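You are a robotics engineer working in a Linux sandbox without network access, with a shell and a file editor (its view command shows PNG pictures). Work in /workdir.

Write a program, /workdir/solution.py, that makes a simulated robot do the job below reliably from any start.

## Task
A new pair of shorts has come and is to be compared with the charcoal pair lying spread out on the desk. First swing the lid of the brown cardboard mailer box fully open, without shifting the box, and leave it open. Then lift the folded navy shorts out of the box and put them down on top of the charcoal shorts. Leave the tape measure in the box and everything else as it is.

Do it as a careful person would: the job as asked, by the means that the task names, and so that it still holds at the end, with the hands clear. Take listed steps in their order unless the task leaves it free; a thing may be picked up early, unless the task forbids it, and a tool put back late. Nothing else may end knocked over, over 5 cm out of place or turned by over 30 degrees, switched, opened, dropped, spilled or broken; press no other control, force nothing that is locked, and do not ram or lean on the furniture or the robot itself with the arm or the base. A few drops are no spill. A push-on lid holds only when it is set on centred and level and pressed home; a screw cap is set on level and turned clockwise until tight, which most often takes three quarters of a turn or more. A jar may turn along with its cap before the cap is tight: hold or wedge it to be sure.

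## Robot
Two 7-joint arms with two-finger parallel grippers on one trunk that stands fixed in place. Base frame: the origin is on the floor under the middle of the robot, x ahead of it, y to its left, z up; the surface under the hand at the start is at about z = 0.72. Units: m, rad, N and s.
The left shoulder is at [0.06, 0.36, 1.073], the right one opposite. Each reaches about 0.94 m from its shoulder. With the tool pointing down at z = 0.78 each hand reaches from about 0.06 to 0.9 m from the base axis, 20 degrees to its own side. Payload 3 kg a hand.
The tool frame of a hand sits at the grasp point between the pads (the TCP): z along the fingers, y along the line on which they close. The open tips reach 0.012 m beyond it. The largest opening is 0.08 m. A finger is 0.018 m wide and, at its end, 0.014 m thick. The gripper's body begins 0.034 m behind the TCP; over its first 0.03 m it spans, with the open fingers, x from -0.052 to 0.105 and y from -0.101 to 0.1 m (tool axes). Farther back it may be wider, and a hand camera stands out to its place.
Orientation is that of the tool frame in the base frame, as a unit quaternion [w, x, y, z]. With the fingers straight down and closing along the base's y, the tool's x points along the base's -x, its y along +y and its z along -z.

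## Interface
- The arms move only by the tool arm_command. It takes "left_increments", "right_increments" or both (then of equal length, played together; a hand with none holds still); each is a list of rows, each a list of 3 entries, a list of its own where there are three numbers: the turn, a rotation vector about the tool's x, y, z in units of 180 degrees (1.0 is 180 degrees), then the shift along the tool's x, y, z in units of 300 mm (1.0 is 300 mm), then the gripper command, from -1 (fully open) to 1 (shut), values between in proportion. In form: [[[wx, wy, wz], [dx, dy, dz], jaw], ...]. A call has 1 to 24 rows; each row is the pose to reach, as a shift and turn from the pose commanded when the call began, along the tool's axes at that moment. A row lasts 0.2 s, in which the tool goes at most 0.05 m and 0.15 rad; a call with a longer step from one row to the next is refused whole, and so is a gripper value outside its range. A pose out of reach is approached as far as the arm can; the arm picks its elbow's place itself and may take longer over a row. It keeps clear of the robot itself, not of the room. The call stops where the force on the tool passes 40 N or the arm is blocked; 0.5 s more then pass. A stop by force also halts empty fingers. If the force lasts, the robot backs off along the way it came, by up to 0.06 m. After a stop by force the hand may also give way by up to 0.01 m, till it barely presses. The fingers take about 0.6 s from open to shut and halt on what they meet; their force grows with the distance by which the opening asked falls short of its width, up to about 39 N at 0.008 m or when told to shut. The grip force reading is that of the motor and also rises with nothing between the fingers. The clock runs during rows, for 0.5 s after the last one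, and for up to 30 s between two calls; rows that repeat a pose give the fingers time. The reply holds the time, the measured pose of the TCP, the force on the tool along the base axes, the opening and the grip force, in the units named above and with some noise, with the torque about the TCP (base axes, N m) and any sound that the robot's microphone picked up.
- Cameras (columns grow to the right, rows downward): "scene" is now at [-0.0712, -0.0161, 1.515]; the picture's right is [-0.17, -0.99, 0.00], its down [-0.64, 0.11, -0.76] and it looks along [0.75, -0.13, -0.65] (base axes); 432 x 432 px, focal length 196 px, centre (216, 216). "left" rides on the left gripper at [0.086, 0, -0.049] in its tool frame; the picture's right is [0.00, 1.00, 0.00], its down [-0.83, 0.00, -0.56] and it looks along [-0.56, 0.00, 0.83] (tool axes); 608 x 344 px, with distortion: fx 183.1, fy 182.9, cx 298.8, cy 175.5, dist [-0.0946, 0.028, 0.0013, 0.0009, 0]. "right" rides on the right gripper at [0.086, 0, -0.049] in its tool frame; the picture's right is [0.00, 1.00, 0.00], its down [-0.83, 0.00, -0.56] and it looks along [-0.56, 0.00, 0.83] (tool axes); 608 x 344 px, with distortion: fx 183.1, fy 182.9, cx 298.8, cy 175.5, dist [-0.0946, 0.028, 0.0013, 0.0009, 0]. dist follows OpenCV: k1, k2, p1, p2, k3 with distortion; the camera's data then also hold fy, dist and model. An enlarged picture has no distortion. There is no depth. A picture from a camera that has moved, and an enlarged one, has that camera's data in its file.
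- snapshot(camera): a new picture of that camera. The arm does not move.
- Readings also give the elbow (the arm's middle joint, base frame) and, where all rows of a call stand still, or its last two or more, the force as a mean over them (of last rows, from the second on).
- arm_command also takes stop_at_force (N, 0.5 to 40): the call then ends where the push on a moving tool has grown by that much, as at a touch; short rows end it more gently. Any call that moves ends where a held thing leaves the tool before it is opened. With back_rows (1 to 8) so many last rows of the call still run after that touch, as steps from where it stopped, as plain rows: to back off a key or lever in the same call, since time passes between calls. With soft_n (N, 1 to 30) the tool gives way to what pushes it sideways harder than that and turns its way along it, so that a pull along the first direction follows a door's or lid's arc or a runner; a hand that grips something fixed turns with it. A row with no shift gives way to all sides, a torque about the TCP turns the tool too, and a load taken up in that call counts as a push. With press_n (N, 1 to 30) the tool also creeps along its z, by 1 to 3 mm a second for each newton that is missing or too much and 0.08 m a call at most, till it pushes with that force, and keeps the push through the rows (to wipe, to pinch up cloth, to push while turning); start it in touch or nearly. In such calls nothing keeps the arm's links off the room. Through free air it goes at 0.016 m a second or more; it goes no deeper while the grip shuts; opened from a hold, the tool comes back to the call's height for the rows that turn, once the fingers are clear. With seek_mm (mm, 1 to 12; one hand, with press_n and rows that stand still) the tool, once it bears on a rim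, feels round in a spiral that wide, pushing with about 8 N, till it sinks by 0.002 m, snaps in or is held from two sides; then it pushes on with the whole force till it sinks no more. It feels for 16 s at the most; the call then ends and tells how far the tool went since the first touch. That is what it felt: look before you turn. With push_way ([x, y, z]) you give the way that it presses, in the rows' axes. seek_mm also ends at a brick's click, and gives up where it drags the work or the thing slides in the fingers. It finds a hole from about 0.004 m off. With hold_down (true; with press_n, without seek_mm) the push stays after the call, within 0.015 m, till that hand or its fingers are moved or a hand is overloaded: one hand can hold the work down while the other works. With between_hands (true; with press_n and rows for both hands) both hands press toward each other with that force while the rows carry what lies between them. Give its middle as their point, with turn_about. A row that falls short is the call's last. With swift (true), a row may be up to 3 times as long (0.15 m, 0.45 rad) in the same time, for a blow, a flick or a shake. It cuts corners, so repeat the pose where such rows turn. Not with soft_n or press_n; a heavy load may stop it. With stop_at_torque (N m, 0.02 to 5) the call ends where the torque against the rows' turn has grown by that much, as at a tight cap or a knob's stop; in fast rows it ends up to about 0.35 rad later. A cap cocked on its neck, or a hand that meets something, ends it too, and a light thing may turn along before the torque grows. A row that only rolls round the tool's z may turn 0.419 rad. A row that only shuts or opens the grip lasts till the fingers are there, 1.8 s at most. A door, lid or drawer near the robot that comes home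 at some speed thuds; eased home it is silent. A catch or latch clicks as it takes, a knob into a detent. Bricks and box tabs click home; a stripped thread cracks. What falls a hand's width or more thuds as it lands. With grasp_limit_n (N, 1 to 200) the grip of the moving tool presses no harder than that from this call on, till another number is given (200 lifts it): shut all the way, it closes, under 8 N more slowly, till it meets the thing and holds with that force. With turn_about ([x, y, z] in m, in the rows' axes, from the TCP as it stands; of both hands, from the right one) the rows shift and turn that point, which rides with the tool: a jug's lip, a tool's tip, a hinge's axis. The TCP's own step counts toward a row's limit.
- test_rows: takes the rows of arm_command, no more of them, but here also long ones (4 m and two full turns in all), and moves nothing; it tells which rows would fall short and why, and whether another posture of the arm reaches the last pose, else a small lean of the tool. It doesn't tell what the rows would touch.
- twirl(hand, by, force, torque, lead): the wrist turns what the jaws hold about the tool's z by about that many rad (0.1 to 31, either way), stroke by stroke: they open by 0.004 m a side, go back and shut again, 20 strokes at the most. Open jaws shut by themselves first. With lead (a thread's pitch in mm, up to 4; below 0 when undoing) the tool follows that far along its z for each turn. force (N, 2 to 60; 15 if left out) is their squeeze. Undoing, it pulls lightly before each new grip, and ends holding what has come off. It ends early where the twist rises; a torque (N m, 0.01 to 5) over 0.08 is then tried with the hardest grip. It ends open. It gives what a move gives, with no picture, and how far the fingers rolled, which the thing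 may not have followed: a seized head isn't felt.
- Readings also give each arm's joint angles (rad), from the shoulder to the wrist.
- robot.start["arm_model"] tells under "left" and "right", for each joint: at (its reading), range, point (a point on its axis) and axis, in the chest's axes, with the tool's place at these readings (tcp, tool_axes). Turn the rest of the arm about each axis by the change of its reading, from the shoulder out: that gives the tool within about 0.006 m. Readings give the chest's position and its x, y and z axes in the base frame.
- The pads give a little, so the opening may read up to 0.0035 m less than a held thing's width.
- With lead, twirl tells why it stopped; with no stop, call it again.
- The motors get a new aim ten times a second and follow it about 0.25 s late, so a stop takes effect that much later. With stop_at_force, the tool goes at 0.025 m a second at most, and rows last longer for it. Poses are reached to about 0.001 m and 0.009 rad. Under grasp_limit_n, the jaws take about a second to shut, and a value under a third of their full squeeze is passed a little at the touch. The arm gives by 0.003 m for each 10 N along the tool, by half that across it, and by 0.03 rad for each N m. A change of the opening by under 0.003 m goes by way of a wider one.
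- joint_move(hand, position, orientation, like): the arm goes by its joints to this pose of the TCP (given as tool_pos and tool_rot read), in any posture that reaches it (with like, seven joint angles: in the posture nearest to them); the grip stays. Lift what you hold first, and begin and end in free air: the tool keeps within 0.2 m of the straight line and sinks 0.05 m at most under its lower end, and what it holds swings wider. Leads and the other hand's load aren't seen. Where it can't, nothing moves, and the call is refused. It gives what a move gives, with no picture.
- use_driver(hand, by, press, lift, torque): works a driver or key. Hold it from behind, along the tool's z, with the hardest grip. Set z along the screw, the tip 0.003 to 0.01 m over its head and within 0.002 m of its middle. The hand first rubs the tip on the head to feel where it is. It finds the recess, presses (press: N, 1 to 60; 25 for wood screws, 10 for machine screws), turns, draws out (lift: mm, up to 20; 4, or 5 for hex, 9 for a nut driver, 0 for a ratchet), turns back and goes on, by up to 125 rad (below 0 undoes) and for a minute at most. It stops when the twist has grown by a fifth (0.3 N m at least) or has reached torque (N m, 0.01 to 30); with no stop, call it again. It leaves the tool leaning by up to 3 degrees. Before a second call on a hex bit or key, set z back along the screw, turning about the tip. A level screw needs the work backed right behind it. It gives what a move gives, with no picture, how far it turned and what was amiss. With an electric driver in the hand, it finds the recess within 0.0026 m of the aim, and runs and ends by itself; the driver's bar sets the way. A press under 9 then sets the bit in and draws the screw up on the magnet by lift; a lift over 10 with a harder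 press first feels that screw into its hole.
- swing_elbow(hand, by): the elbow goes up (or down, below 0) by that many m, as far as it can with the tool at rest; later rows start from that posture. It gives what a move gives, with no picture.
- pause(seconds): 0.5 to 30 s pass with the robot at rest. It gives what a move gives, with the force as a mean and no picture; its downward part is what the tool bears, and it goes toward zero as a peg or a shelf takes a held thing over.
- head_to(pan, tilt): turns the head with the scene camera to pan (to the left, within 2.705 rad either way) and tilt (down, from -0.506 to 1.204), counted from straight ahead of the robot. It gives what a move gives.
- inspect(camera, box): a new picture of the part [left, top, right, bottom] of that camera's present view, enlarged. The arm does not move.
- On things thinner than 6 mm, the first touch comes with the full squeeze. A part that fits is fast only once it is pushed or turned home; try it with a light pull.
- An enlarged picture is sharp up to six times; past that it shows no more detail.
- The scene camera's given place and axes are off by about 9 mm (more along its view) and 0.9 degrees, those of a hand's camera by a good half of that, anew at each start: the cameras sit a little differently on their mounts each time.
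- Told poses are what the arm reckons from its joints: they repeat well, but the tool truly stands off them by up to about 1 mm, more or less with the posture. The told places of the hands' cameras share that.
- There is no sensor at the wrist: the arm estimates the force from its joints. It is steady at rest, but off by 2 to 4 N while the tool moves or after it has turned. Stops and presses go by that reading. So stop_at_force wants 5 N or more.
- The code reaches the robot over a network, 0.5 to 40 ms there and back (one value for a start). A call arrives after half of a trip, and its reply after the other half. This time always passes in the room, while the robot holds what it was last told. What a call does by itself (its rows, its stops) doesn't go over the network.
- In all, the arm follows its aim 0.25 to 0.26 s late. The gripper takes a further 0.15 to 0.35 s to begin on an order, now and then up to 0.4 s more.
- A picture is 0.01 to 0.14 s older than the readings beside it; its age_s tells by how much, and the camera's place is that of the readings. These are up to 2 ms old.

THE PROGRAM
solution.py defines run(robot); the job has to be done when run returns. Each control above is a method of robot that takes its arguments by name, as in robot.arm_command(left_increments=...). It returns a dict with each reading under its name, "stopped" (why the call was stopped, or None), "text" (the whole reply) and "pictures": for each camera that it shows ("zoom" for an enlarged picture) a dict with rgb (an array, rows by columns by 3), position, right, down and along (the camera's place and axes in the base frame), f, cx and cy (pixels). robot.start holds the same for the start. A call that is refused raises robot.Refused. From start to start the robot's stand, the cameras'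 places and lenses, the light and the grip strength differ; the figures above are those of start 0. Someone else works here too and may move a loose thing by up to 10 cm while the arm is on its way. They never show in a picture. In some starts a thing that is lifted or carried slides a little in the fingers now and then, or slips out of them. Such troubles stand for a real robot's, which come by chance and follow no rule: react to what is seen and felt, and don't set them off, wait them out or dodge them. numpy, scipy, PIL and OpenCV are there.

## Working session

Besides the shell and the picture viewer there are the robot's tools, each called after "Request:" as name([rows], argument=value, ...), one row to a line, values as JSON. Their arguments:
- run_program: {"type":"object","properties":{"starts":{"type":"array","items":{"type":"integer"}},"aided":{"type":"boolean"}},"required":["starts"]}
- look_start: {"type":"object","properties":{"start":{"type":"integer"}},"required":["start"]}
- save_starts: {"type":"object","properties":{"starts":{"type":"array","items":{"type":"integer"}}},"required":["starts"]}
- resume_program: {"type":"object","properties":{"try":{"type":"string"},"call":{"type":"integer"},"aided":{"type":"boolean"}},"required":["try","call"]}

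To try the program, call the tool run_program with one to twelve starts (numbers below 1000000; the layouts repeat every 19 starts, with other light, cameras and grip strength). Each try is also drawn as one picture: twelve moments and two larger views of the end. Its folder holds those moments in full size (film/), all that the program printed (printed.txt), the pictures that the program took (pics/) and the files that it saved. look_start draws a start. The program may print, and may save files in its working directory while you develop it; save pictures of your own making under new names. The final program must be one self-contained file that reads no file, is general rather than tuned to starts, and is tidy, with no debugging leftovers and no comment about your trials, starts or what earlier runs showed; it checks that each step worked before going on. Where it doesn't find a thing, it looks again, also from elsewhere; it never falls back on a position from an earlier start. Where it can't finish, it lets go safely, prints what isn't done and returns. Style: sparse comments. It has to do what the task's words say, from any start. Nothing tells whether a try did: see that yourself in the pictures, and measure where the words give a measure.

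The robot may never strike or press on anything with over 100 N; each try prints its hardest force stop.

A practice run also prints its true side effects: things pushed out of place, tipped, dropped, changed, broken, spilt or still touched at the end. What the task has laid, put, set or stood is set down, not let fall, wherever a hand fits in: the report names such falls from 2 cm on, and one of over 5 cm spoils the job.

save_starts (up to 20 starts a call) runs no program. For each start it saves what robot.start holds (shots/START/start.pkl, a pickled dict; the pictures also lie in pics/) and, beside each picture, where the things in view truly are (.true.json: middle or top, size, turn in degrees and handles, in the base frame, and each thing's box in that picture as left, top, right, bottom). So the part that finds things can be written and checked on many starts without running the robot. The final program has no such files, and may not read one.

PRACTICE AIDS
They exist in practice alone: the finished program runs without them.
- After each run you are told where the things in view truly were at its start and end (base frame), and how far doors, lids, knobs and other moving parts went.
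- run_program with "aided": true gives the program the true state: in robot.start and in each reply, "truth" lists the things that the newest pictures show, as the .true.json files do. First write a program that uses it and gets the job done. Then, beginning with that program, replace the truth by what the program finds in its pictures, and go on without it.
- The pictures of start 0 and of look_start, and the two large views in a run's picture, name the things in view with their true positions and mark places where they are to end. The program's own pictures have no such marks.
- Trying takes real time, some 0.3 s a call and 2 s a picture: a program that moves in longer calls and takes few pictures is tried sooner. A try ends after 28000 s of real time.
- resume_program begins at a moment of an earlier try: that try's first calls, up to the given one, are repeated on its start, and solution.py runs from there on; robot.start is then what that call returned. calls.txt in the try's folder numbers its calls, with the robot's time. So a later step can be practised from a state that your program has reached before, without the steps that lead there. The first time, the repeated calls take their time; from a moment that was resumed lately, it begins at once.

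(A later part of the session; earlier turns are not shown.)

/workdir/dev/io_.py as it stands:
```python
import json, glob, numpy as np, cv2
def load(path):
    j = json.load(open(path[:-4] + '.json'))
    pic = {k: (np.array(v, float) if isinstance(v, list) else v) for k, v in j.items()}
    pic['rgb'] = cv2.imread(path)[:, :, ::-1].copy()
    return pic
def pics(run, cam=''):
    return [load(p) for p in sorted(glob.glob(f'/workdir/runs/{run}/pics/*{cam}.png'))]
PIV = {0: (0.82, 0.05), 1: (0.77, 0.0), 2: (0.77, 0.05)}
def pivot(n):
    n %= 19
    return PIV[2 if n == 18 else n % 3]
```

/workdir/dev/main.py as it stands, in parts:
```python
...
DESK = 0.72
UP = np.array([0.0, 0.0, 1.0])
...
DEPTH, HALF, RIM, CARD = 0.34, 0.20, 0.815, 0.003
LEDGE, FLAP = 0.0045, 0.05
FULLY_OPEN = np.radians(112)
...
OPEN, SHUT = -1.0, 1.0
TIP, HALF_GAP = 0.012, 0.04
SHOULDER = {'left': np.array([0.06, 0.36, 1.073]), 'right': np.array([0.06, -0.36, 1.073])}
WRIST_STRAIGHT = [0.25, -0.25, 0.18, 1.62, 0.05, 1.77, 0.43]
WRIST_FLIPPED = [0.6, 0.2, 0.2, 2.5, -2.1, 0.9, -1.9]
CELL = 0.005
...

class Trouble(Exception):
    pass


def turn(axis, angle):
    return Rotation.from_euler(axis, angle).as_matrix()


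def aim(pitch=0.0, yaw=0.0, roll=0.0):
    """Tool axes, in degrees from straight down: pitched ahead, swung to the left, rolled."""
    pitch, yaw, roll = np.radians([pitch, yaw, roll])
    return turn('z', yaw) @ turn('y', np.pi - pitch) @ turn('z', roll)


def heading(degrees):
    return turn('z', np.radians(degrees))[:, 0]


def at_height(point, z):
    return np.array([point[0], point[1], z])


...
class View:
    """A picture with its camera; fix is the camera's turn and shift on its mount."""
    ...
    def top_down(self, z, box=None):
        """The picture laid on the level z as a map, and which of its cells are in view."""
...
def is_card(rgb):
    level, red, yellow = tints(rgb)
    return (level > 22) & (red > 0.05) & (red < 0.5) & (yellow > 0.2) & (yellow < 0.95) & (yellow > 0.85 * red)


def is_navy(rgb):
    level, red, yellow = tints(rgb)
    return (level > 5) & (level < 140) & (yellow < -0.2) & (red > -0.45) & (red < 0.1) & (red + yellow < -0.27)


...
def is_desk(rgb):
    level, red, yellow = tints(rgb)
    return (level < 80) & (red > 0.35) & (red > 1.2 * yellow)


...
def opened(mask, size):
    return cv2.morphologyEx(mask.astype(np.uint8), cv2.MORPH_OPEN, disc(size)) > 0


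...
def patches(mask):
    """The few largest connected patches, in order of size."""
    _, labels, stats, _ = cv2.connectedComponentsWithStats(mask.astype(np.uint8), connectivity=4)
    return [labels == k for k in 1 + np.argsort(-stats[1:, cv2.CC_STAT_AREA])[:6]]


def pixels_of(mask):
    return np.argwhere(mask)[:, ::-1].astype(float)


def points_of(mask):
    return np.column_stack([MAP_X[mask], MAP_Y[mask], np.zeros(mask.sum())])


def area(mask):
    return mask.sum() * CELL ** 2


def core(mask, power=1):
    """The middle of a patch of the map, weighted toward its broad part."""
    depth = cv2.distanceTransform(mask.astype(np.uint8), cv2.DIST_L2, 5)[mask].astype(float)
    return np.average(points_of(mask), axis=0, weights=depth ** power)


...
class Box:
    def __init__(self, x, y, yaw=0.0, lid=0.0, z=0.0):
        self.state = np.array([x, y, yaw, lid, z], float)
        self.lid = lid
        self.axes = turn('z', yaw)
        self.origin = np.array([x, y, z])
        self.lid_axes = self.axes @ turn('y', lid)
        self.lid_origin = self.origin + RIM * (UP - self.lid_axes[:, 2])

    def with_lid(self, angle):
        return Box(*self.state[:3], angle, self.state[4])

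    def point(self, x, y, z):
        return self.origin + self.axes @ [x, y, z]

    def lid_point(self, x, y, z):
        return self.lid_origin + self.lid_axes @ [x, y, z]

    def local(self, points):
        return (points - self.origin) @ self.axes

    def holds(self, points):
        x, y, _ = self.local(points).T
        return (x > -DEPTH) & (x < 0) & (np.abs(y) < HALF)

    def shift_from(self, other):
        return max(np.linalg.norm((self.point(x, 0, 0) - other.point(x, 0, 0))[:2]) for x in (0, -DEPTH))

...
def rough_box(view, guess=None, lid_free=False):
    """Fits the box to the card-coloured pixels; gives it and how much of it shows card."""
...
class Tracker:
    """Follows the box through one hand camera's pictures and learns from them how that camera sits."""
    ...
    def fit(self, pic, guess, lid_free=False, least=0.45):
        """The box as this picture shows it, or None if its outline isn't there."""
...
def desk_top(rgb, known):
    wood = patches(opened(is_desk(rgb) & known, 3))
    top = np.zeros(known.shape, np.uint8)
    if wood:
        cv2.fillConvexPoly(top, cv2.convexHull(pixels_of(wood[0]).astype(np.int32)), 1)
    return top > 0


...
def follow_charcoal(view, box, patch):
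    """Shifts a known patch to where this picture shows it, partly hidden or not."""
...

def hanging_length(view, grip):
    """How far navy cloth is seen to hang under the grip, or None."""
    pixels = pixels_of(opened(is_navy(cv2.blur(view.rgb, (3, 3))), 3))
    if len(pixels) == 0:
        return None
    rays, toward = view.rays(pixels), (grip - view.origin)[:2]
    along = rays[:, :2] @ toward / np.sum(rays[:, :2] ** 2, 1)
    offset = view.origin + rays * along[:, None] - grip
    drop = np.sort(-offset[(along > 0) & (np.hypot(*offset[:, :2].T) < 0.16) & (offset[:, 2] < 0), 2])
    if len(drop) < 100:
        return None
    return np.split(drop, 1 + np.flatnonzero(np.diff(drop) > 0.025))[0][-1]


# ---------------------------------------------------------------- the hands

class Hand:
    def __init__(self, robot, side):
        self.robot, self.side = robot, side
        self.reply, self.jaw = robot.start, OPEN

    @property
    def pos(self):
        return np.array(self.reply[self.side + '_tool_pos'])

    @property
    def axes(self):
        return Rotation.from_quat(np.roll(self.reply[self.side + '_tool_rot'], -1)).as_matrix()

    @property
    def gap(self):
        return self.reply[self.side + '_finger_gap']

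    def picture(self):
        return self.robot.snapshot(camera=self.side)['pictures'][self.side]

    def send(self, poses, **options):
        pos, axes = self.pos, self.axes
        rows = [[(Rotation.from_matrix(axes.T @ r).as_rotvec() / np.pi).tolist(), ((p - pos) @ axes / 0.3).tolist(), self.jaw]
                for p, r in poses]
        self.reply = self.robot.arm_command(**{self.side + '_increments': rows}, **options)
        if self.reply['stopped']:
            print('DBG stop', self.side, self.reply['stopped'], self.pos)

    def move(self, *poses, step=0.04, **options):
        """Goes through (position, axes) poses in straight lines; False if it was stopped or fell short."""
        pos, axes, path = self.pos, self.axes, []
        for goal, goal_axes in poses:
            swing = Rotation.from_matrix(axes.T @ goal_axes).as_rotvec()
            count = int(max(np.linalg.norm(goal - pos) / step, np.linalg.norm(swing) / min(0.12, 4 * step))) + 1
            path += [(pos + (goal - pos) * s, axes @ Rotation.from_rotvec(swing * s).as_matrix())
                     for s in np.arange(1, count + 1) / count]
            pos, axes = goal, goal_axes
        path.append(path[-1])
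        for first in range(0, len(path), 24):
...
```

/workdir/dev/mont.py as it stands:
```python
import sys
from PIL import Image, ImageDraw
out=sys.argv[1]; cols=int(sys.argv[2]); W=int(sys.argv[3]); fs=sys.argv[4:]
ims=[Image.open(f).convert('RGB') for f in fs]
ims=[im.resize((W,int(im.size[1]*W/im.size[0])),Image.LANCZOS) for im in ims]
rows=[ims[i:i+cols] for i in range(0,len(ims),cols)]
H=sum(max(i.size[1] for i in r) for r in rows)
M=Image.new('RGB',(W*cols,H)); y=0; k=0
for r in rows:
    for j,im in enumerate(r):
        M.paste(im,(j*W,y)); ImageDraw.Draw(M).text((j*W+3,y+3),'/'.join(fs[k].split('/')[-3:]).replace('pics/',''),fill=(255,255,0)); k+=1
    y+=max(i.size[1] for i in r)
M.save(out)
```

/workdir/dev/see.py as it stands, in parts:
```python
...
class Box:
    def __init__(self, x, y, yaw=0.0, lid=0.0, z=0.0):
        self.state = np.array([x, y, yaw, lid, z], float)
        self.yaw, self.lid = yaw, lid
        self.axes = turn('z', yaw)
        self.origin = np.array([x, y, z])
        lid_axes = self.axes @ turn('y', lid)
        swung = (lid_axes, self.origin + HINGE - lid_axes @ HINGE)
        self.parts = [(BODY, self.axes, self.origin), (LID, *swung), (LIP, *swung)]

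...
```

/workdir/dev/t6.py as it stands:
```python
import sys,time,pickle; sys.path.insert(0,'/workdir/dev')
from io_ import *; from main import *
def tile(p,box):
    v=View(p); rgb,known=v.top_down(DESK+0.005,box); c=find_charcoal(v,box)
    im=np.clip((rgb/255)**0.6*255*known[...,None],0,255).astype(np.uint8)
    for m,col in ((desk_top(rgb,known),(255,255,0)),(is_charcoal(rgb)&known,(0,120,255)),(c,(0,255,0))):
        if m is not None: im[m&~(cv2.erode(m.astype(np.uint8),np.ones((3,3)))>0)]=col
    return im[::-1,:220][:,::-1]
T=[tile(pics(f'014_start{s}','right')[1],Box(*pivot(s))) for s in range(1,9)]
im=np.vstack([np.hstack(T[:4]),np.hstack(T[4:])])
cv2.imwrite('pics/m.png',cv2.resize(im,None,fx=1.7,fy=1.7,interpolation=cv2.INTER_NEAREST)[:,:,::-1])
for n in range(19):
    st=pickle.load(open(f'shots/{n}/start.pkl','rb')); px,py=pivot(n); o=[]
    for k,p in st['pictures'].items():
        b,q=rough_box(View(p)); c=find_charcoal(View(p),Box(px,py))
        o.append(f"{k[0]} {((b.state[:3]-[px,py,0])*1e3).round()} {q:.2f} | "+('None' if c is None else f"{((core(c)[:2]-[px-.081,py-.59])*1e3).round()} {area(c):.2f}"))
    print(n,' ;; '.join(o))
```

View /workdir/pics/m.png

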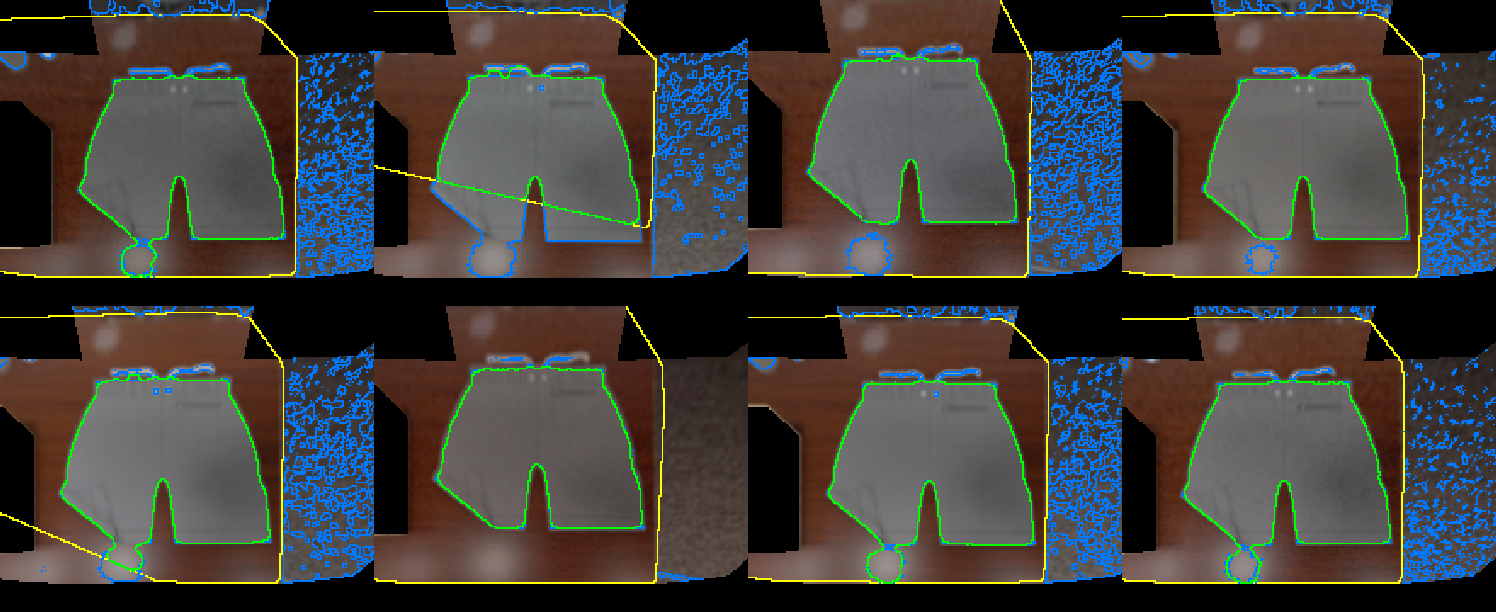

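```bash
cd /workdir; python3 - <<'E'
s=open('dev/main.py').read()
s=s.replace("""    wood = patches(opened(is_desk(rgb) & known, 3))
    top = np.zeros(known.shape, np.uint8)
    if wood:
        cv2.fillConvexPoly(top, cv2.convexHull(pixels_of(wood[0]).astype(np.int32)), 1)
""","""    wood = [pixels_of(patch) for patch in patches(opened(is_desk(rgb) & known, 3)) if area(patch) > 0.008]
    top = np.zeros(known.shape, np.uint8)
    if wood:
        cv2.fillConvexPoly(top, cv2.convexHull(np.vstack(wood).astype(np.int32)), 1)
""")
open('dev/main.py','w').write(s)
E
python3 dev/t6.py | awk '{print}' | grep -c None; cp dev/main.py solution.py
```

```text
0
```

Request:
run_program(starts=[0,1,2])

```text
start 0: the program ran to its end; ended at 105 s after 53 calls; force stops 0; side effects: none; picture: runs/017_start0/film.png
truly, at the start (base frame, m): mailer lid middle [0.627, 0.05, 0.812], turned to -0.0 degrees (shut 0.0, open 112.0); charcoal shorts middle [0.739, -0.533, 0.723], its own corners (two of the hem, then the upper outer ends) [[0.495, -0.848, 0.722], [0.672, -0.356, 0.726], [0.975, -0.331, 0.722], [0.975, -0.73, 0.724]], the middle of its top edge [0.974, -0.53, 0.729], 100% lying open
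truly, at the end (base frame, m): mailer lid middle [0.89, 0.049, 0.995], turned to 112.0 degrees (shut 0.0, open 112.0); navy shorts middle [0.765, -0.543, 0.743], its own corners (two of the hem, then the upper outer ends) [[0.854, -0.379, 0.726], [0.822, -0.365, 0.726], [0.709, -0.42, 0.734], [0.728, -0.412, 0.748]], the middle of its top edge [0.6, -0.551, 0.722], 30% lying open; charcoal shorts middle [0.739, -0.533, 0.723], its own corners (two of the hem, then the upper outer ends) [[0.495, -0.848, 0.722], [0.672, -0.356, 0.726], [0.975, -0.331, 0.722], [0.975, -0.73, 0.723]], the middle of its top edge [0.974, -0.53, 0.729], 100% lying open; tape measure middle [0.511, -0.11, 0.757], turned -90.0 degrees
truly, parts that move: mailer lid turns from 0 (shut) to 112 (open) degrees: -0 at the start, -0 to 112 on the way, 112 at the end; wide desk drawer slides from 0 (shut) to 328 (open) mm: 0 at the start, 0 to 0 on the way, 0 at the end; right top desk drawer slides from 0 (shut) to 367 (open) mm: 0 at the start, 0 to 0 on the way, 0 at the end
DBG see (array([ 8.241e-01,  4.460e-02, -6.900e-03, -0.000e+00,  1.000e-04]), np.float64(-0.0)) 0.98
DBG see (array([ 0.8188,  0.0477, -0.0049, -0.    , -0.    ]), np.float64(-0.0)) 0.92
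DBG see (array([ 8.196e-01,  4.850e-02, -2.500e-03,  0.000e+00,  7.000e-04]), np.float64(0.0)) 1.0
DBG stay [ 8.196e-01  4.860e-02 -2.900e-03  0.000e+00  7.000e-04] 0.98
DBG stay [ 0.8197  0.0487 -0.0013  0.      0.0009] 0.54
DBG see (array([ 8.2140e-01,  4.8200e-02, -6.6000e-03,  1.6161e+00,  9.0000e-04]), np.float64(92.6)) 0.79
DBG see (array([ 8.2180e-01,  4.6300e-02, -6.1000e-03,  1.9611e+00,  9.0000e-04]), np.float64(112.4)) 0.76
DBG charcoal [ 0.74595938 -0.55007342  0.        ] 0.24155000000000001
DBG see (array([ 8.2170e-01,  5.1500e-02, -1.3000e-03,  1.9611e+00,  9.0000e-04]), np.float64(112.4)) 0.72
DBG navy [0.64998645 0.07223975 0.        ] 0.0632
DBG corner -0.05666801284600364 -0.11662731226284032
DBG stay [ 8.2430e-01  4.7800e-02 -3.0000e-04  1.9611e+00  9.0000e-04] 0.68
DBG stop right stopped in row 13 (right hand): the force on the tool changed by as much as was asked; the commanded pose now lies on the row's line, as far along as the tool got [ 0.7461 -0.0332  0.7544]
DBG short right [ 0.7461 -0.0332  0.7544] [ 0.74566246 -0.03485098  0.74737172] 0.011706815738958317  1.0]]
head pan, tilt: [-0.171, 0.71]
stopped in row 13 (right hand): the force on the tool changed by as much as was asked; the commanded pose now lies on the row's line, as far along as the tool got
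DBG pinch [ 0.7459 -0.0328  0.7549] 0.0184
DBG hang 0.33835560232877815 0.0169
DBG charcoal [ 0.74595938 -0.55007342  0.        ] hang 0.3200468448817385 0.0167
DBG navy [ 0.77674153 -0.540939    0.        ] 0.0651 0.9654377880184332
DBG see (array([8.2350e-01, 5.1000e-02, 3.1000e-03, 1.9732e+00, 9.0000e-04]), np.float64(113.1)) 0.89

start 1: the program ran to its end; ended at 104 s after 55 calls; force stops 0; side effects: none; picture: runs/017_start1/film.png
truly, at the start (base frame, m): mailer lid middle [0.577, 0.0, 0.812], turned to -0.0 degrees (shut 0.0, open 112.0); charcoal shorts middle [0.688, -0.583, 0.723], its own corners (two of the hem, then the upper outer ends) [[0.445, -0.898, 0.722], [0.622, -0.406, 0.726], [0.925, -0.381, 0.722], [0.925, -0.78, 0.724]], the middle of its top edge [0.924, -0.58, 0.729], 100% lying open
truly, at the end (base frame, m): mailer lid middle [0.841, -0.001, 0.995], turned to 112.0 degrees (shut 0.0, open 112.0); navy shorts middle [0.697, -0.594, 0.744], its own corners (two of the hem, then the upper outer ends) [[0.807, -0.419, 0.726], [0.749, -0.4, 0.726], [0.665, -0.475, 0.731], [0.677, -0.482, 0.753]], the middle of its top edge [0.541, -0.618, 0.724], 30% lying open; charcoal shorts middle [0.688, -0.583, 0.723], its own corners (two of the hem, then the upper outer ends) [[0.445, -0.898, 0.722], [0.622, -0.406, 0.726], [0.925, -0.381, 0.722], [0.925, -0.78, 0.723]], the middle of its top edge [0.924, -0.58, 0.729], 100% lying open
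truly, parts that move: mailer lid turns from 0 (shut) to 112 (open) degrees: -0 at the start, -0 to 112 on the way, 112 at the end
DBG see (array([7.727e-01, 9.600e-03, 6.000e-04, 0.000e+00, 5.000e-04]), np.float64(0.0)) 0.95
DBG see (array([ 7.692e-01, -1.000e-04, -1.900e-03, -0.000e+00,  1.000e-04]), np.float64(-0.0)) 0.99
DBG see (array([ 7.704e-01,  1.000e-04, -1.800e-03,  0.000e+00,  1.600e-03]), np.float64(0.0)) 1.0
DBG stay [ 7.706e-01  1.000e-04 -1.600e-03  0.000e+00  1.300e-03] 0.9
DBG stay [7.706e-01 2.000e-04 3.000e-04 0.000e+00 1.100e-03] 0.71
DBG see (array([ 7.7260e-01, -3.0000e-04, -6.4000e-03,  1.6046e+00,  1.1000e-03]), np.float64(91.9)) 0.75
DBG see (array([ 7.7320e-01, -2.4000e-03, -7.8000e-03,  1.9562e+00,  1.1000e-03]), np.float64(112.1)) 0.79
DBG charcoal [ 0.69329688 -0.59139395  0.        ] 0.23392500000000002
DBG see (array([ 7.7350e-01,  3.8000e-03, -4.0000e-03,  1.9562e+00,  1.1000e-03]), np.float64(112.1)) 0.73
DBG navy [0.60137693 0.02590414 0.        ] 0.062400000000000004
DBG corner -0.058291322110081256 -0.11413768920921423
DBG stay [ 7.7580e-01 -3.0000e-04  5.0000e-04  1.9562e+00  1.1000e-03] 0.72
DBG pinch [ 0.6946 -0.0754  0.7527] 0.0116
DBG hang 0.3367437146938236 0.0067
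DBG charcoal [ 0.69329688 -0.59139395  0.        ] hang 0.3302635528471467 0.0065
DBG navy [ 0.70311737 -0.57787616  0.        ] 0.060025 0.9645980841316119
DBG see (array([ 7.7430e-01,  1.3000e-03, -1.8000e-03,  1.9752e+00,  1.1000e-03]), np.float64(113.2)) 0.91

start 2: the program ran to its end; ended at 103 s after 53 calls; force stops 0; side effects: none; picture: runs/017_start2/film.png
truly, at the start (base frame, m): mailer lid middle [0.577, 0.05, 0.812], turned to -0.0 degrees (shut 0.0, open 112.0); charcoal shorts middle [0.689, -0.533, 0.723], its own corners (two of the hem, then the upper outer ends) [[0.445, -0.848, 0.722], [0.622, -0.356, 0.726], [0.925, -0.331, 0.722], [0.925, -0.73, 0.724]], the middle of its top edge [0.924, -0.53, 0.729], 100% lying open
truly, at the end (base frame, m): mailer lid middle [0.841, 0.049, 0.995], turned to 112.0 degrees (shut 0.0, open 112.0); navy shorts middle [0.715, -0.535, 0.748], its own corners (two of the hem, then the upper outer ends) [[0.822, -0.38, 0.726], [0.801, -0.371, 0.726], [0.701, -0.426, 0.731], [0.719, -0.423, 0.747]], the middle of its top edge [0.57, -0.551, 0.737], 24% lying open; charcoal shorts middle [0.688, -0.533, 0.723], its own corners (two of the hem, then the upper outer ends) [[0.445, -0.848, 0.722], [0.622, -0.356, 0.726], [0.925, -0.331, 0.722], [0.925, -0.73, 0.723]], the middle of its top edge [0.924, -0.53, 0.729], 100% lying open; tape measure middle [0.461, -0.11, 0.757], turned -90.0 degrees
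truly, parts that move: mailer lid turns from 0 (shut) to 112 (open) degrees: -0 at the start, -0 to 112 on the way, 112 at the end
DBG see (array([7.679e-01, 5.330e-02, 6.100e-03, 0.000e+00, 1.000e-04]), np.float64(0.0)) 0.98
DBG see (array([ 7.693e-01,  5.190e-02,  5.300e-03, -0.000e+00, -1.000e-04]), np.float64(-0.0)) 0.95
DBG see (array([ 7.698e-01,  5.060e-02, -4.000e-04,  0.000e+00,  8.000e-04]), np.float64(0.0)) 0.99
DBG stay [ 0.7698  0.0506 -0.0017  0.      0.0009] 0.94
DBG stay [ 7.699e-01  5.060e-02 -3.000e-04  0.000e+00  9.000e-04] 0.58
DBG see (array([ 7.7180e-01,  5.0500e-02, -6.2000e-03,  1.6083e+00,  9.0000e-04]), np.float64(92.2)) 0.77
DBG see (array([ 7.7250e-01,  5.0600e-02, -8.9000e-03,  1.9584e+00,  9.0000e-04]), np.float64(112.2)) 0.78
DBG charcoal [ 0.69282855 -0.53740514  0.        ] 0.24122500000000002
DBG see (array([ 7.7290e-01,  5.3200e-02, -2.7000e-03,  1.9584e+00,  9.0000e-04]), np.float64(112.2)) 0.73
DBG navy [0.60055944 0.07583658 0.        ] 0.061175
DBG corner -0.06267267326958673 -0.11348104049766641
DBG stay [ 7.7420e-01  4.9000e-02 -3.9000e-03  1.9584e+00  9.0000e-04] 0.73
DBG pinch [ 0.6895 -0.0305  0.7501] 0.0196
DBG hang 0.3357999548607945 0.0129
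DBG charcoal [ 0.69282855 -0.53740514  0.        ] hang 0.31336798518026987 0.0123
DBG navy [ 0.72465726 -0.52495726  0.        ] 0.052700000000000004 0.9748576850094877
DBG see (array([7.7340e-01, 5.2000e-02, 6.0000e-04, 1.9846e+00, 9.0000e-04]), np.float64(113.7)) 0.9
```

View /workdir/runs/017_start1/film.png

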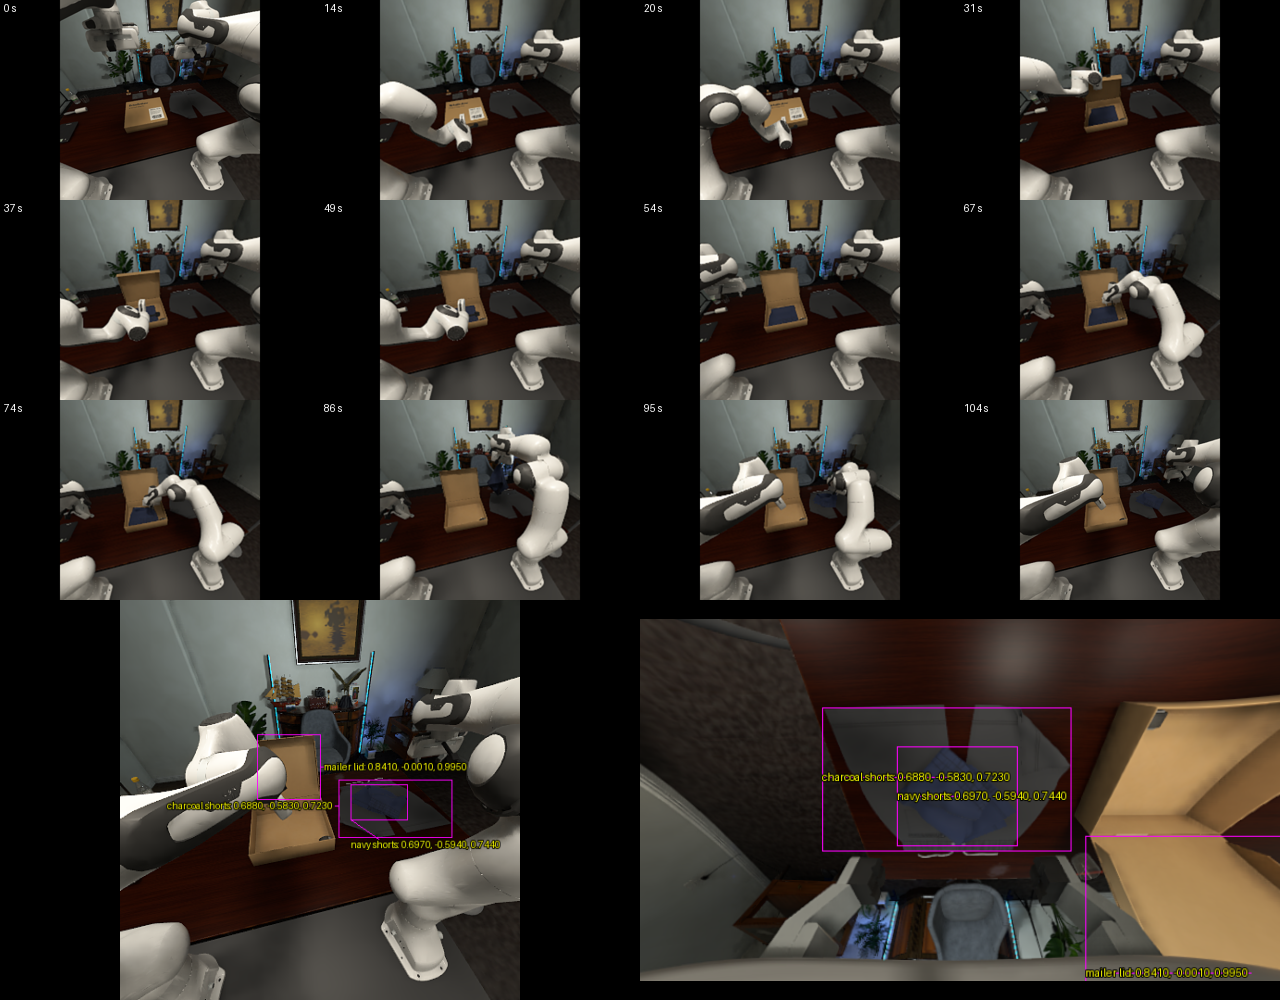

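```bash
cd /workdir; python3 dev/mont.py pics/m.png 3 520 $(ls runs/017_start1/pics/*.png | tail -13 | sed '2,3d' ) $(ls runs/017_start2/pics/*_right.png | tail -1)
```

```text
(no output)
```

View /workdir/pics/m.png

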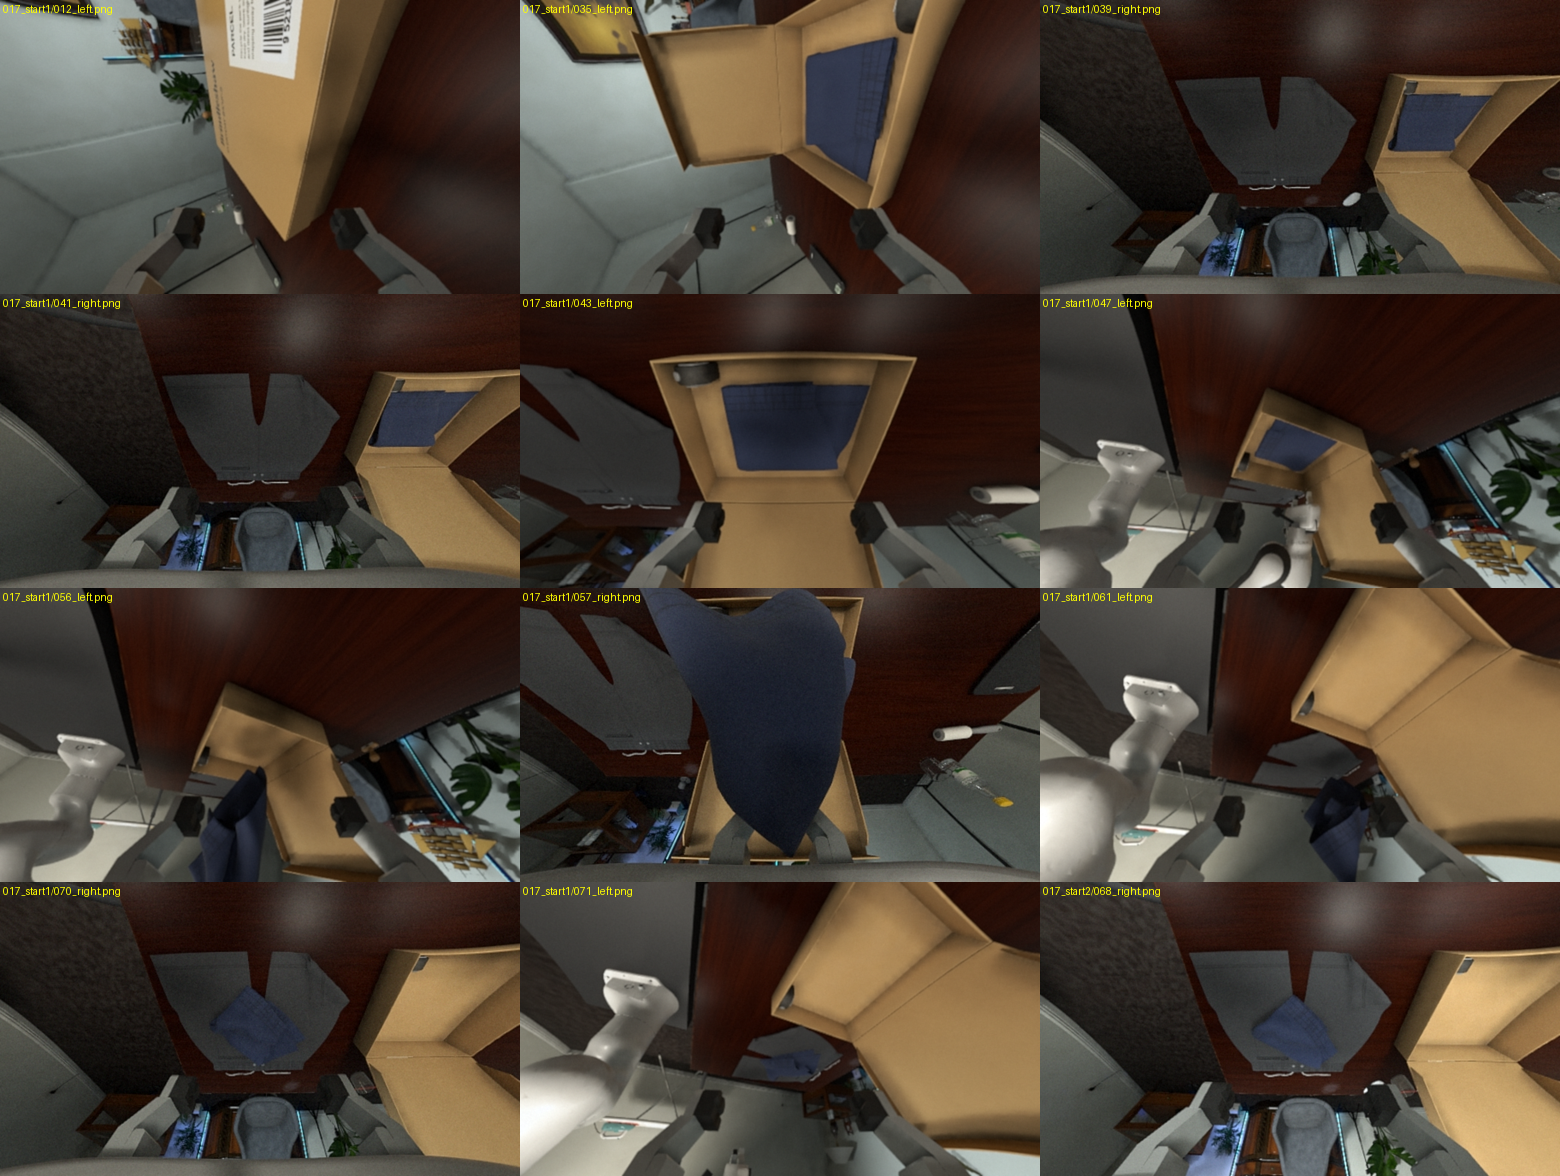

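```bash
cd /workdir; python3 - <<'E'
s=open('dev/main.py').read()
head=s[:s.index('# ---------------------------------------------------------------- the hands')]
head=head.replace('''class Trouble(Exception):
    pass
''','''class Trouble(Exception):
    pass


class Slipped(Trouble):
    pass
''')
head=head.replace('''def hanging_length(view, grip):''','''def far_right_corner(navy, box):
    x, y, _ = box.local(points_of(navy)).T
    far = np.percentile(x[y < y.min() + 0.08], 99)
    return np.array([far, np.percentile(y[x > far - 0.06], 1)])


def free_pinch(navy, box):
    """A spot well inside the cloth, with a tool yaw and a lowest fingertip height that keep the hand off the box."""
    depth = cv2.distanceTransform(navy.astype(np.uint8), cv2.DIST_L2, 5)[navy] * CELL
    spots = points_of(navy)[np.argsort(-depth)][:np.sum(depth > min(0.04, 0.8 * depth.max()))]
    body = np.array([[x, y, 0] for x in (-0.062, 0.025, 0.115) for y in (-0.11, 0, 0.11)])
    yaws = np.degrees(box.yaw) + np.array([0, -90, 90])
    for spot in spots[::5]:
        for yaw in yaws:
            corners = spot + body @ aim(0, yaw).T
            if not box.holds(corners).any():
                return spot, yaw, DESK + 0.012
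            if box.holds(corners).all():
                return spot, yaw, DESK + 0.008
    x, y, _ = box.local(spots[0])
    across_side_wall = abs(abs(y) - HALF) < abs(abs(x + DEPTH / 2) - DEPTH / 2)
    return spots[0], yaws[0 if across_side_wall else 1], RIM + 0.005


def tape_in_box(view, box):
    rgb, known = view.top_down(DESK + 0.04)
    x, y, _ = box.local(points_of(known)).T
    inside = np.zeros_like(known)
    inside[known] = (np.abs(x + DEPTH / 2) < DEPTH / 2 - 0.005) & (np.abs(y) < HALF - 0.005)
    return area(opened(inside & ~is_card(rgb) & ~is_navy(rgb) & ~is_desk(rgb), 5)) > 0.0008


def hanging_length(view, grip):''')
head=head.replace("        self.lid = lid\n","        self.yaw, self.lid = yaw, lid\n")
tail='''# ---------------------------------------------------------------- the hands

class Hand:
    def __init__(self, robot, side):
        self.robot, self.side = robot, side
        self.reply, self.jaw = robot.start, OPEN

    @property
    def pos(self):
        return np.array(self.reply[self.side + '_tool_pos'])

    @property
    def axes(self):
        return Rotation.from_quat(np.roll(self.reply[self.side + '_tool_rot'], -1)).as_matrix()

    @property
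    def holding(self):
        return self.jaw == SHUT and self.reply[self.side + '_finger_gap'] > 0.001

    def picture(self):
        return self.robot.snapshot(camera=self.side)['pictures'][self.side]

    def send(self, poses, **options):
        pos, axes = self.pos, self.axes
        rows = [[(Rotation.from_matrix(axes.T @ r).as_rotvec() / np.pi).tolist(),
                 ((p - pos) @ axes / 0.3).tolist(), self.jaw] for p, r in poses]
        self.reply = self.robot.arm_command(**{self.side + '_increments': rows}, **options)
        if self.reply['stopped']: print('DBG stop', self.side, self.reply['stopped'][:110], self.pos, self.reply[self.side + '_finger_gap'])

    def move(self, *poses, step=0.04, **options):
        """Goes through (position, axes) poses in straight lines; False if it was stopped or fell short."""
        pos, axes, path = self.pos, self.axes, []
        for goal, goal_axes in poses:
            swing = Rotation.from_matrix(axes.T @ goal_axes).as_rotvec()
            count = int(max(np.linalg.norm(goal - pos) / step, np.linalg.norm(swing) / min(0.12, 4 * step))) + 1
            path += [(pos + (goal - pos) * s, axes @ Rotation.from_rotvec(swing * s).as_matrix())
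                     for s in np.arange(1, count + 1) / count]
            pos, axes = goal, goal_axes
        path.append(path[-1])
        for first in range(0, len(path), 24):
            part = path[first:first + 24]
            self.send(part, **options)
            twist = Rotation.from_matrix(self.axes.T @ part[-1][1]).magnitude()
            if self.reply['stopped'] or np.linalg.norm(self.pos - part[-1][0]) > 0.009 or twist > 0.028:
                if not self.reply['stopped']: print('DBG short', self.side, self.pos, part[-1][0].round(3), round(twist, 3), self.reply['text'][-100:])
                return False
        return True

    def go(self, *poses, slack=0.012, **options):
        if not self.move(*poses, **options):
            if self.reply['stopped'] or np.linalg.norm(self.pos - poses[-1][0]) > slack:
                raise Trouble(f"the {self.side} hand didn't get to {np.round(poses[-1][0], 2)}")

    def look_from(self, pos, axes):
        self.go(self.reaching(pos, axes), slack=0.15)

    def shift(self, by, **options):
        return self.move((self.pos + by, self.axes), **options)

    def swing(self, pos, axes, posture):
        quat = np.roll(Rotation.from_matrix(axes).as_quat(), 1)
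        self.reply = self.robot.joint_move(hand=self.side, position=pos.tolist(), orientation=quat.tolist(), like=posture)

    def grip(self, jaw, **options):
        self.jaw = jaw
        self.send([(self.pos, self.axes)] * 6, **options)

    def reaching(self, pos, axes):
        """The pose, with the fingers leaned outward as far as is needed to reach it."""
        out = pos - SHOULDER[self.side]
        pivot = np.cross(out, UP) / np.linalg.norm(out[:2])
        for lean in np.radians(np.arange(0, 71, 2)):
            leaned = Rotation.from_rotvec(lean * pivot).as_matrix() @ axes
            wrist = out - 0.207 * leaned[:, 2]
            along = wrist @ leaned[:, 2]
            if np.hypot(along, np.linalg.norm(np.cross(wrist, leaned[:, 2])) - 0.088) < 0.695:
                break
        return pos, leaned


# ---------------------------------------------------------------- the job

class Job:
    def __init__(self, robot):
        self.robot = robot
        self.left, self.right = Hand(robot, 'left'), Hand(robot, 'right')
        self.tracker = Tracker()
        self.box = self.charcoal = None
        self.todo = ['open the lid', 'lay the navy shorts on the charcoal pair', 'check the box at the end']

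    def do(self):
        self.right.look_from(RIGHT_REST, aim())
        self.find_box()
        for step in (self.open_lid, self.move_shorts, self.check_box):
            step()
            self.todo.pop(0)

    def let_go(self):
        right, left = self.right, self.left
        if right.holding:
            over_box = self.box.holds(right.pos[None])[0]
            right.move((at_height(right.pos, RIM + 0.03 if over_box else DESK + 0.07), right.axes), stop_at_force=10)
        right.grip(OPEN)
        right.shift(max(1.0 - right.pos[2], 0) * UP)
        left.shift(-0.06 * left.axes[:, 2], step=0.02)
        left.grip(OPEN)

    # The box

    def see_box(self, lid_free=False):
        """Updates the box from a left-hand picture, wherever near its last place it now is; gives that view."""
        pic = self.left.picture()
        guess, _ = rough_box(self.tracker.view(pic), self.box, lid_free)
        if guess.lid < 0.1:
            guess, lid_free = guess.with_lid(0), False
        box = self.tracker.fit(pic, guess, lid_free)
        print('DBG see', None if box is None else '%.4f %.4f %.3f lid %.0f' % (*box.state[:3], np.degrees(box.lid)), round(self.tracker.quality, 2))
        self.box = box or self.box
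        return self.tracker.view(pic) if box else None

    def box_stayed(self, least=0.45):
        box = self.tracker.fit(self.left.picture(), self.box, least=least)
        print('DBG stay', None if box is None else '%.4f %.4f %.3f' % (*box.state[:3],), round(self.tracker.quality, 2))
        if box is None or box.shift_from(self.box) > 0.008:
            return False
        self.box = box
        return True

    def look_down_on_box(self, x, y, z, yaw=0):
        for rise in (0, 0.1):
            self.left.look_from(self.box.point(x, y, z + rise), self.box.axes @ aim(0, yaw))
            view = self.see_box()
            if view:
                return view
        return None

    def find_box(self):
        pictures = list(self.robot.start['pictures'].values())
        for y in (0.1, 0.35, -0.1, None):
            self.box, share = max((rough_box(View(pic)) for pic in pictures), key=lambda found: found[1])
            if share > 0.6 and self.look_down_on_box(-0.27, 0.02, 1.10) and self.look_down_on_box(-0.19, 0.13, 1.12, -90):
                return
            if y is not None:
                self.left.look_from(np.array([0.48, y, 1.28]), aim())
                pictures = [self.left.picture(), self.robot.snapshot(camera='scene')['pictures']['scene']]
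        raise Trouble('the box was not found')

    def face_box(self):
        for back, z in ((0.06, 1.04), (0.09, 1.14)):
            pos = self.box.point(-DEPTH - back, 0, z)
            pos[0] = max(pos[0], 0.36)
            self.left.go((pos, self.box.axes @ aim(60, -8, -90)), slack=0.1)
            if self.see_box(lid_free=True):
                return
        raise Trouble('the box is not seen clearly')

    def open_lid(self):
        # Only with the wrist flipped can the fingers reach under the flap and follow it up.
        self.left.swing(LEFT_FLIP, aim(60, 0, -90), WRIST_FLIPPED)
        hooks = pushes = 0
        for _ in range(10):
            self.face_box()
            if self.box.lid > FULLY_OPEN - np.radians(2 + 1.5 * pushes):
                self.left.go((LEFT_FLIP, aim(60, 0, -90)), slack=0.05)
                self.left.swing(LEFT_REST, aim(), WRIST_STRAIGHT)
                return
            if self.box.lid > np.radians(55):
                pushes += self.push_lid()
            elif hooks < 4:
                hooks += self.hook_lid(0.002 * hooks)
        raise Trouble("the lid didn't come open")

    def hook_lid(self, further):
        """Slips the lower fingertip under the front flap and carries the lid upright; False if the box had moved."""
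        def finger_at(point, pitch, depth=0.0):
            axes = self.box.axes @ aim(pitch, 0, -90)
            return point - (TIP - depth) * axes[:, 2] - HALF_GAP * axes[:, 1], axes

        def before_wall(gap, z):
            return finger_at(self.box.point(-DEPTH - gap, 0.02, z), 60)

        def under_flap(angle, depth):
            edge = self.box.with_lid(np.radians(angle)).lid_point(-DEPTH - 0.0035, 0.02, RIM - 0.047)
            return finger_at(edge, 60 + angle / 15, depth)

        left, low, touch = self.left, RIM - FLAP - 0.008, 0.001 - further
        left.go(before_wall(0.06, 0.85), slack=0.03)
        if not self.box_stayed():
            return False
        if not (left.move(before_wall(0.045, low), stop_at_force=20) and self.box_stayed(least=0.3)):
            left.shift(0.1 * UP)
            return False
        if (left.move(before_wall(0.012, low), step=0.012)
                and left.move(before_wall(touch, low), step=0.003)
                and left.move(before_wall(touch, 0.79), step=0.006)
                and left.move(before_wall(touch, 0.83), under_flap(14, 0.010), step=0.01)):
            left.move(*[under_flap(angle, 0.014) for angle in range(20, 91, 5)], step=0.02)
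        left.shift(self.box.axes @ [-0.05, 0, -0.01 if left.pos[2] > 1 else 0], step=0.02)
        return True

    def push_lid(self):
        """Eases the lid to its stop with the shut fingers; False if the box had moved."""
        def on_lid(angle, gap=0.0):
            axes = self.box.axes @ aim(np.degrees(angle) - 16, 0, -90)
            spot = self.box.with_lid(angle).lid_point(-0.24, 0.04, RIM - gap)
            return spot - TIP * axes[:, 2] - 0.0115 * axes[:, 1], axes

        left, start = self.left, min(self.box.lid, FULLY_OPEN - 0.05)
        left.go(on_lid(start, 0.13), slack=0.03)
        if not self.box_stayed(least=0.3):
            return False
        left.grip(SHUT)
        arc = [on_lid(angle) for angle in np.linspace(start, FULLY_OPEN - 0.04, 6)]
        if left.move(on_lid(start, 0.02), step=0.025) and left.move(*arc, step=0.01):
            left.move(on_lid(FULLY_OPEN), step=0.003)
        left.shift(-0.1 * left.axes[:, 2])
        left.jaw = OPEN
        return True

    def check_box(self):
        self.left.look_from(self.box.point(-0.40, 0.05, 1.12), self.box.axes @ aim(20))
        if self.see_box(lid_free=True) and self.box.lid < FULLY_OPEN - np.radians(7):
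            self.open_lid()
        view = self.look_down_on_box(-0.27, 0, 1.04)
        self.left.look_from(LEFT_REST, aim())
        if not (view and tape_in_box(view, self.box)):
            raise Trouble('the tape measure is not seen in the box')

    # The shorts

    def find_charcoal(self):
        spots = [np.array([0.5, y, z]) for y, z in ((-0.55, 1.2), (-0.4, 1.28), (-0.7, 1.25))]
        for _ in range(6):
            patch = find_charcoal(View(self.right.picture()), self.box)
            if patch is None and not spots:
                break
            spot = spots.pop(0) if patch is None else at_height(core(patch) - [0.25, 0, 0], 1.2)
            if patch is not None and np.linalg.norm(spot - self.right.pos) < 0.12:
                return patch
            self.right.look_from(spot, aim())
        raise Trouble('the charcoal shorts were not found')

    def find_navy(self):
        """Looks with the right hand, over the charcoal shorts first; brings their place up to date too."""
        for spot in (core(self.charcoal), self.box.point(-0.1, -0.3, 0), self.box.point(-0.1, -0.05, 0)):
            self.right.look_from(at_height(spot - [0.22, 0, 0], 1.18), aim())
            view = View(self.right.picture())
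            self.charcoal = follow_charcoal(view, self.box, self.charcoal)
            navy = find_navy(view)
            if navy is not None:
                return navy
        raise Trouble('the navy shorts were not found')

    def move_shorts(self):
        self.charcoal = self.find_charcoal()
        navy, corner_tries = None, 0
        for _ in range(7):
            set_down = False
            try:
                if corner_tries < 2 and (navy is None or self.box.holds(points_of(navy)).mean() > 0.9):
                    corner_tries += self.pinch_corner()
                else:
                    self.pinch_anywhere(navy)
                if self.right.jaw == SHUT:
                    self.lay_down(self.lift())
                    set_down = True
            except Slipped:
                print('DBG slipped', self.right.pos)
                self.right.grip(OPEN)
            self.right.shift(max(1.0 - self.right.pos[2], 0) * UP)
            self.left.look_from(LEFT_REST, aim())
            navy = self.find_navy()
            print('DBG navy', core(navy).round(3), round(area(navy), 3), round(self.charcoal[navy].mean(), 2), core(self.charcoal).round(3))
            if set_down and self.charcoal[navy].mean() > 0.7 and np.linalg.norm(core(navy) - core(self.charcoal)) < 0.12:
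                return
        raise Trouble("the navy shorts didn't stay in the fingers or on the charcoal pair")

    def watch_box(self):
        self.left.look_from(self.box.point(-0.33, 0.36, 1.06), self.box.axes @ aim(20, -62))

    def pinch_corner(self):
        """Pinches all plies at the far right corner, one finger outside the edge; False if something had moved."""
        self.right.look_from(at_height(core(self.charcoal) - [0.25, 0, 0], 1.2), aim())
        view = self.look_down_on_box(-0.27, 0, 1.02)
        navy = find_navy(view) if view else None
        self.watch_box()
        if navy is None:
            return True
        corner = far_right_corner(navy, self.box)
        x, y = np.clip(corner - [0.022, 0.004], [0.125 - DEPTH, 0.074 - HALF], [-0.065, HALF - 0.16])

        def outer_finger_at(z):
            axes = self.box.axes @ turn('x', np.radians(8)) @ aim()
            return self.right.reaching(self.box.point(x, y, z) + HALF_GAP * axes[:, 1] - TIP * axes[:, 2], axes)

        pos, axes = outer_finger_at(0.87)
        self.right.go((at_height(pos - [0.1, 0.1, 0], 1.0), axes), (pos, axes))
        navy = find_navy(View(self.right.picture()))
        print('DBG corner', corner.round(3), None if navy is None else far_right_corner(navy, self.box).round(3))
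        if navy is None or np.linalg.norm(far_right_corner(navy, self.box) - corner) > 0.03 or not self.box_stayed():
            return False
        self.right.move(outer_finger_at(DESK + 0.055), step=0.02, stop_at_force=15)
        self.right.move(outer_finger_at(DESK + 0.009), step=0.004, stop_at_force=8)
        self.right.grip(SHUT)
        print('DBG pinch', self.right.pos, self.right.reply['right_finger_gap'])
        return True

    def pinch_anywhere(self, navy):
        """Picks the shorts up by their top plies, however they have come to lie."""
        self.see_box_from_rest()
        self.right.look_from(at_height(core(navy) - [0.12, 0, 0], 1.12), aim())
        navy = find_navy(View(self.right.picture()))
        if navy is None:
            return
        spot, yaw, lowest = free_pinch(navy, self.box)
        over, down = (self.right.reaching(at_height(spot, z), aim(0, yaw)) for z in (0.89, lowest + TIP))
        self.right.go(over, slack=0.03)
        self.right.move(down, step=0.005, stop_at_force=7)
        self.right.grip(SHUT)
        print('DBG anywhere', spot.round(3), yaw, lowest, self.right.pos, self.right.reply['right_finger_gap'])

    def see_box_from_rest(self):
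        self.watch_box()
        self.see_box()

    def carry(self, *poses, step=0.02):
        """Moves the held shorts; False if the hand was stopped or fell short."""
        arrived = self.right.holding and self.right.move(*poses, step=step)
        if not self.right.holding:
            raise Slipped('the navy shorts slipped from the fingers')
        return arrived

    def carry_to(self, pos, axes):
        for _ in range(3):
            if self.carry(self.right.reaching(pos, axes)) or np.linalg.norm(self.right.pos - pos) < 0.05:
                return
        raise Trouble(f"the navy shorts couldn't be carried to {np.round(pos, 2)}")

    def hanging_length(self):
        view = self.tracker.view(self.left.picture())
        length = hanging_length(view, self.right.pos)
        print('DBG hang', length, self.right.reply['right_finger_gap'])
        return view, None if length is None else length + 0.03

    def lift(self):
        """Raises the shorts until they are seen to hang clear of the box; gives their length."""
        start = self.right.pos
        top = self.box.point(-0.18, 0, 0) if self.box.holds(start[None])[0] else start
        toward = at_height(top - start, 0)
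        self.carry((start + 0.05 * toward + 0.047 * UP, self.right.axes),
                   self.right.reaching(start + 0.3 * toward + 0.147 * UP, self.right.axes))
        for z in (1.21, 1.35, 1.47):
            self.carry_to(at_height(top, z), self.box.axes @ aim())
            length = self.hanging_length()[1]
            if length is not None and z - length > RIM + 0.015:
                break
        return length or 0.55

    def lay_down(self, length):
        """Trails the shorts down sideways, so that they settle flat with their middle on the charcoal pair's."""
        right, way, axes = self.right, heading(-95), aim(0, -50)
        self.carry_to(at_height(core(self.charcoal) - 0.22 * way, right.pos[2]), axes)
        self.left.look_from(self.box.point(-0.42, 0.05, 1.15), aim(15, -65))
        view, seen = self.hanging_length()
        length = max(length, seen or 0)
        self.charcoal = follow_charcoal(view, self.box, self.charcoal)
        goal = core(self.charcoal)
        start = at_height(goal - 0.24 * way, DESK + length + 0.01)
        end = at_height(goal + 0.31 * length * way, DESK + 0.052)
        self.carry_to(start, axes)
        try:
            self.carry(right.reaching((start + end) / 2 - 0.01 * UP, axes), right.reaching(end, axes), step=0.016)
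            if right.pos[2] > end[2] + 0.03:
                self.carry_to(end, axes)
        except Slipped:
            if right.pos[2] > end[2] + 0.05:
                raise
        right.grip(OPEN)
        right.shift(0.02 * way + 0.07 * UP, step=0.015)


def run(robot):
    job = Job(robot)
    try:
        job.do()
    except (Trouble, robot.Refused) as trouble:
        print(f"Not done: {'; '.join(job.todo)} ({trouble}).")
        try:
            job.let_go()
        except robot.Refused as refusal:
            print(f"The hands couldn't be cleared ({refusal}).")
'''
head=head.replace("WRIST_STRAIGHT =","LEFT_REST, RIGHT_REST = np.array([0.45, 0.33, 1.18]), np.array([0.47, -0.55, 1.2])\nLEFT_FLIP = np.array([0.41, 0.05, 1.04])\nWRIST_STRAIGHT =")
open('dev/main.py','w').write(head+tail)
E
python3 -c "import sys; sys.path.insert(0,'dev'); import main"; cp dev/main.py solution.py
```

```text
(no output)
```

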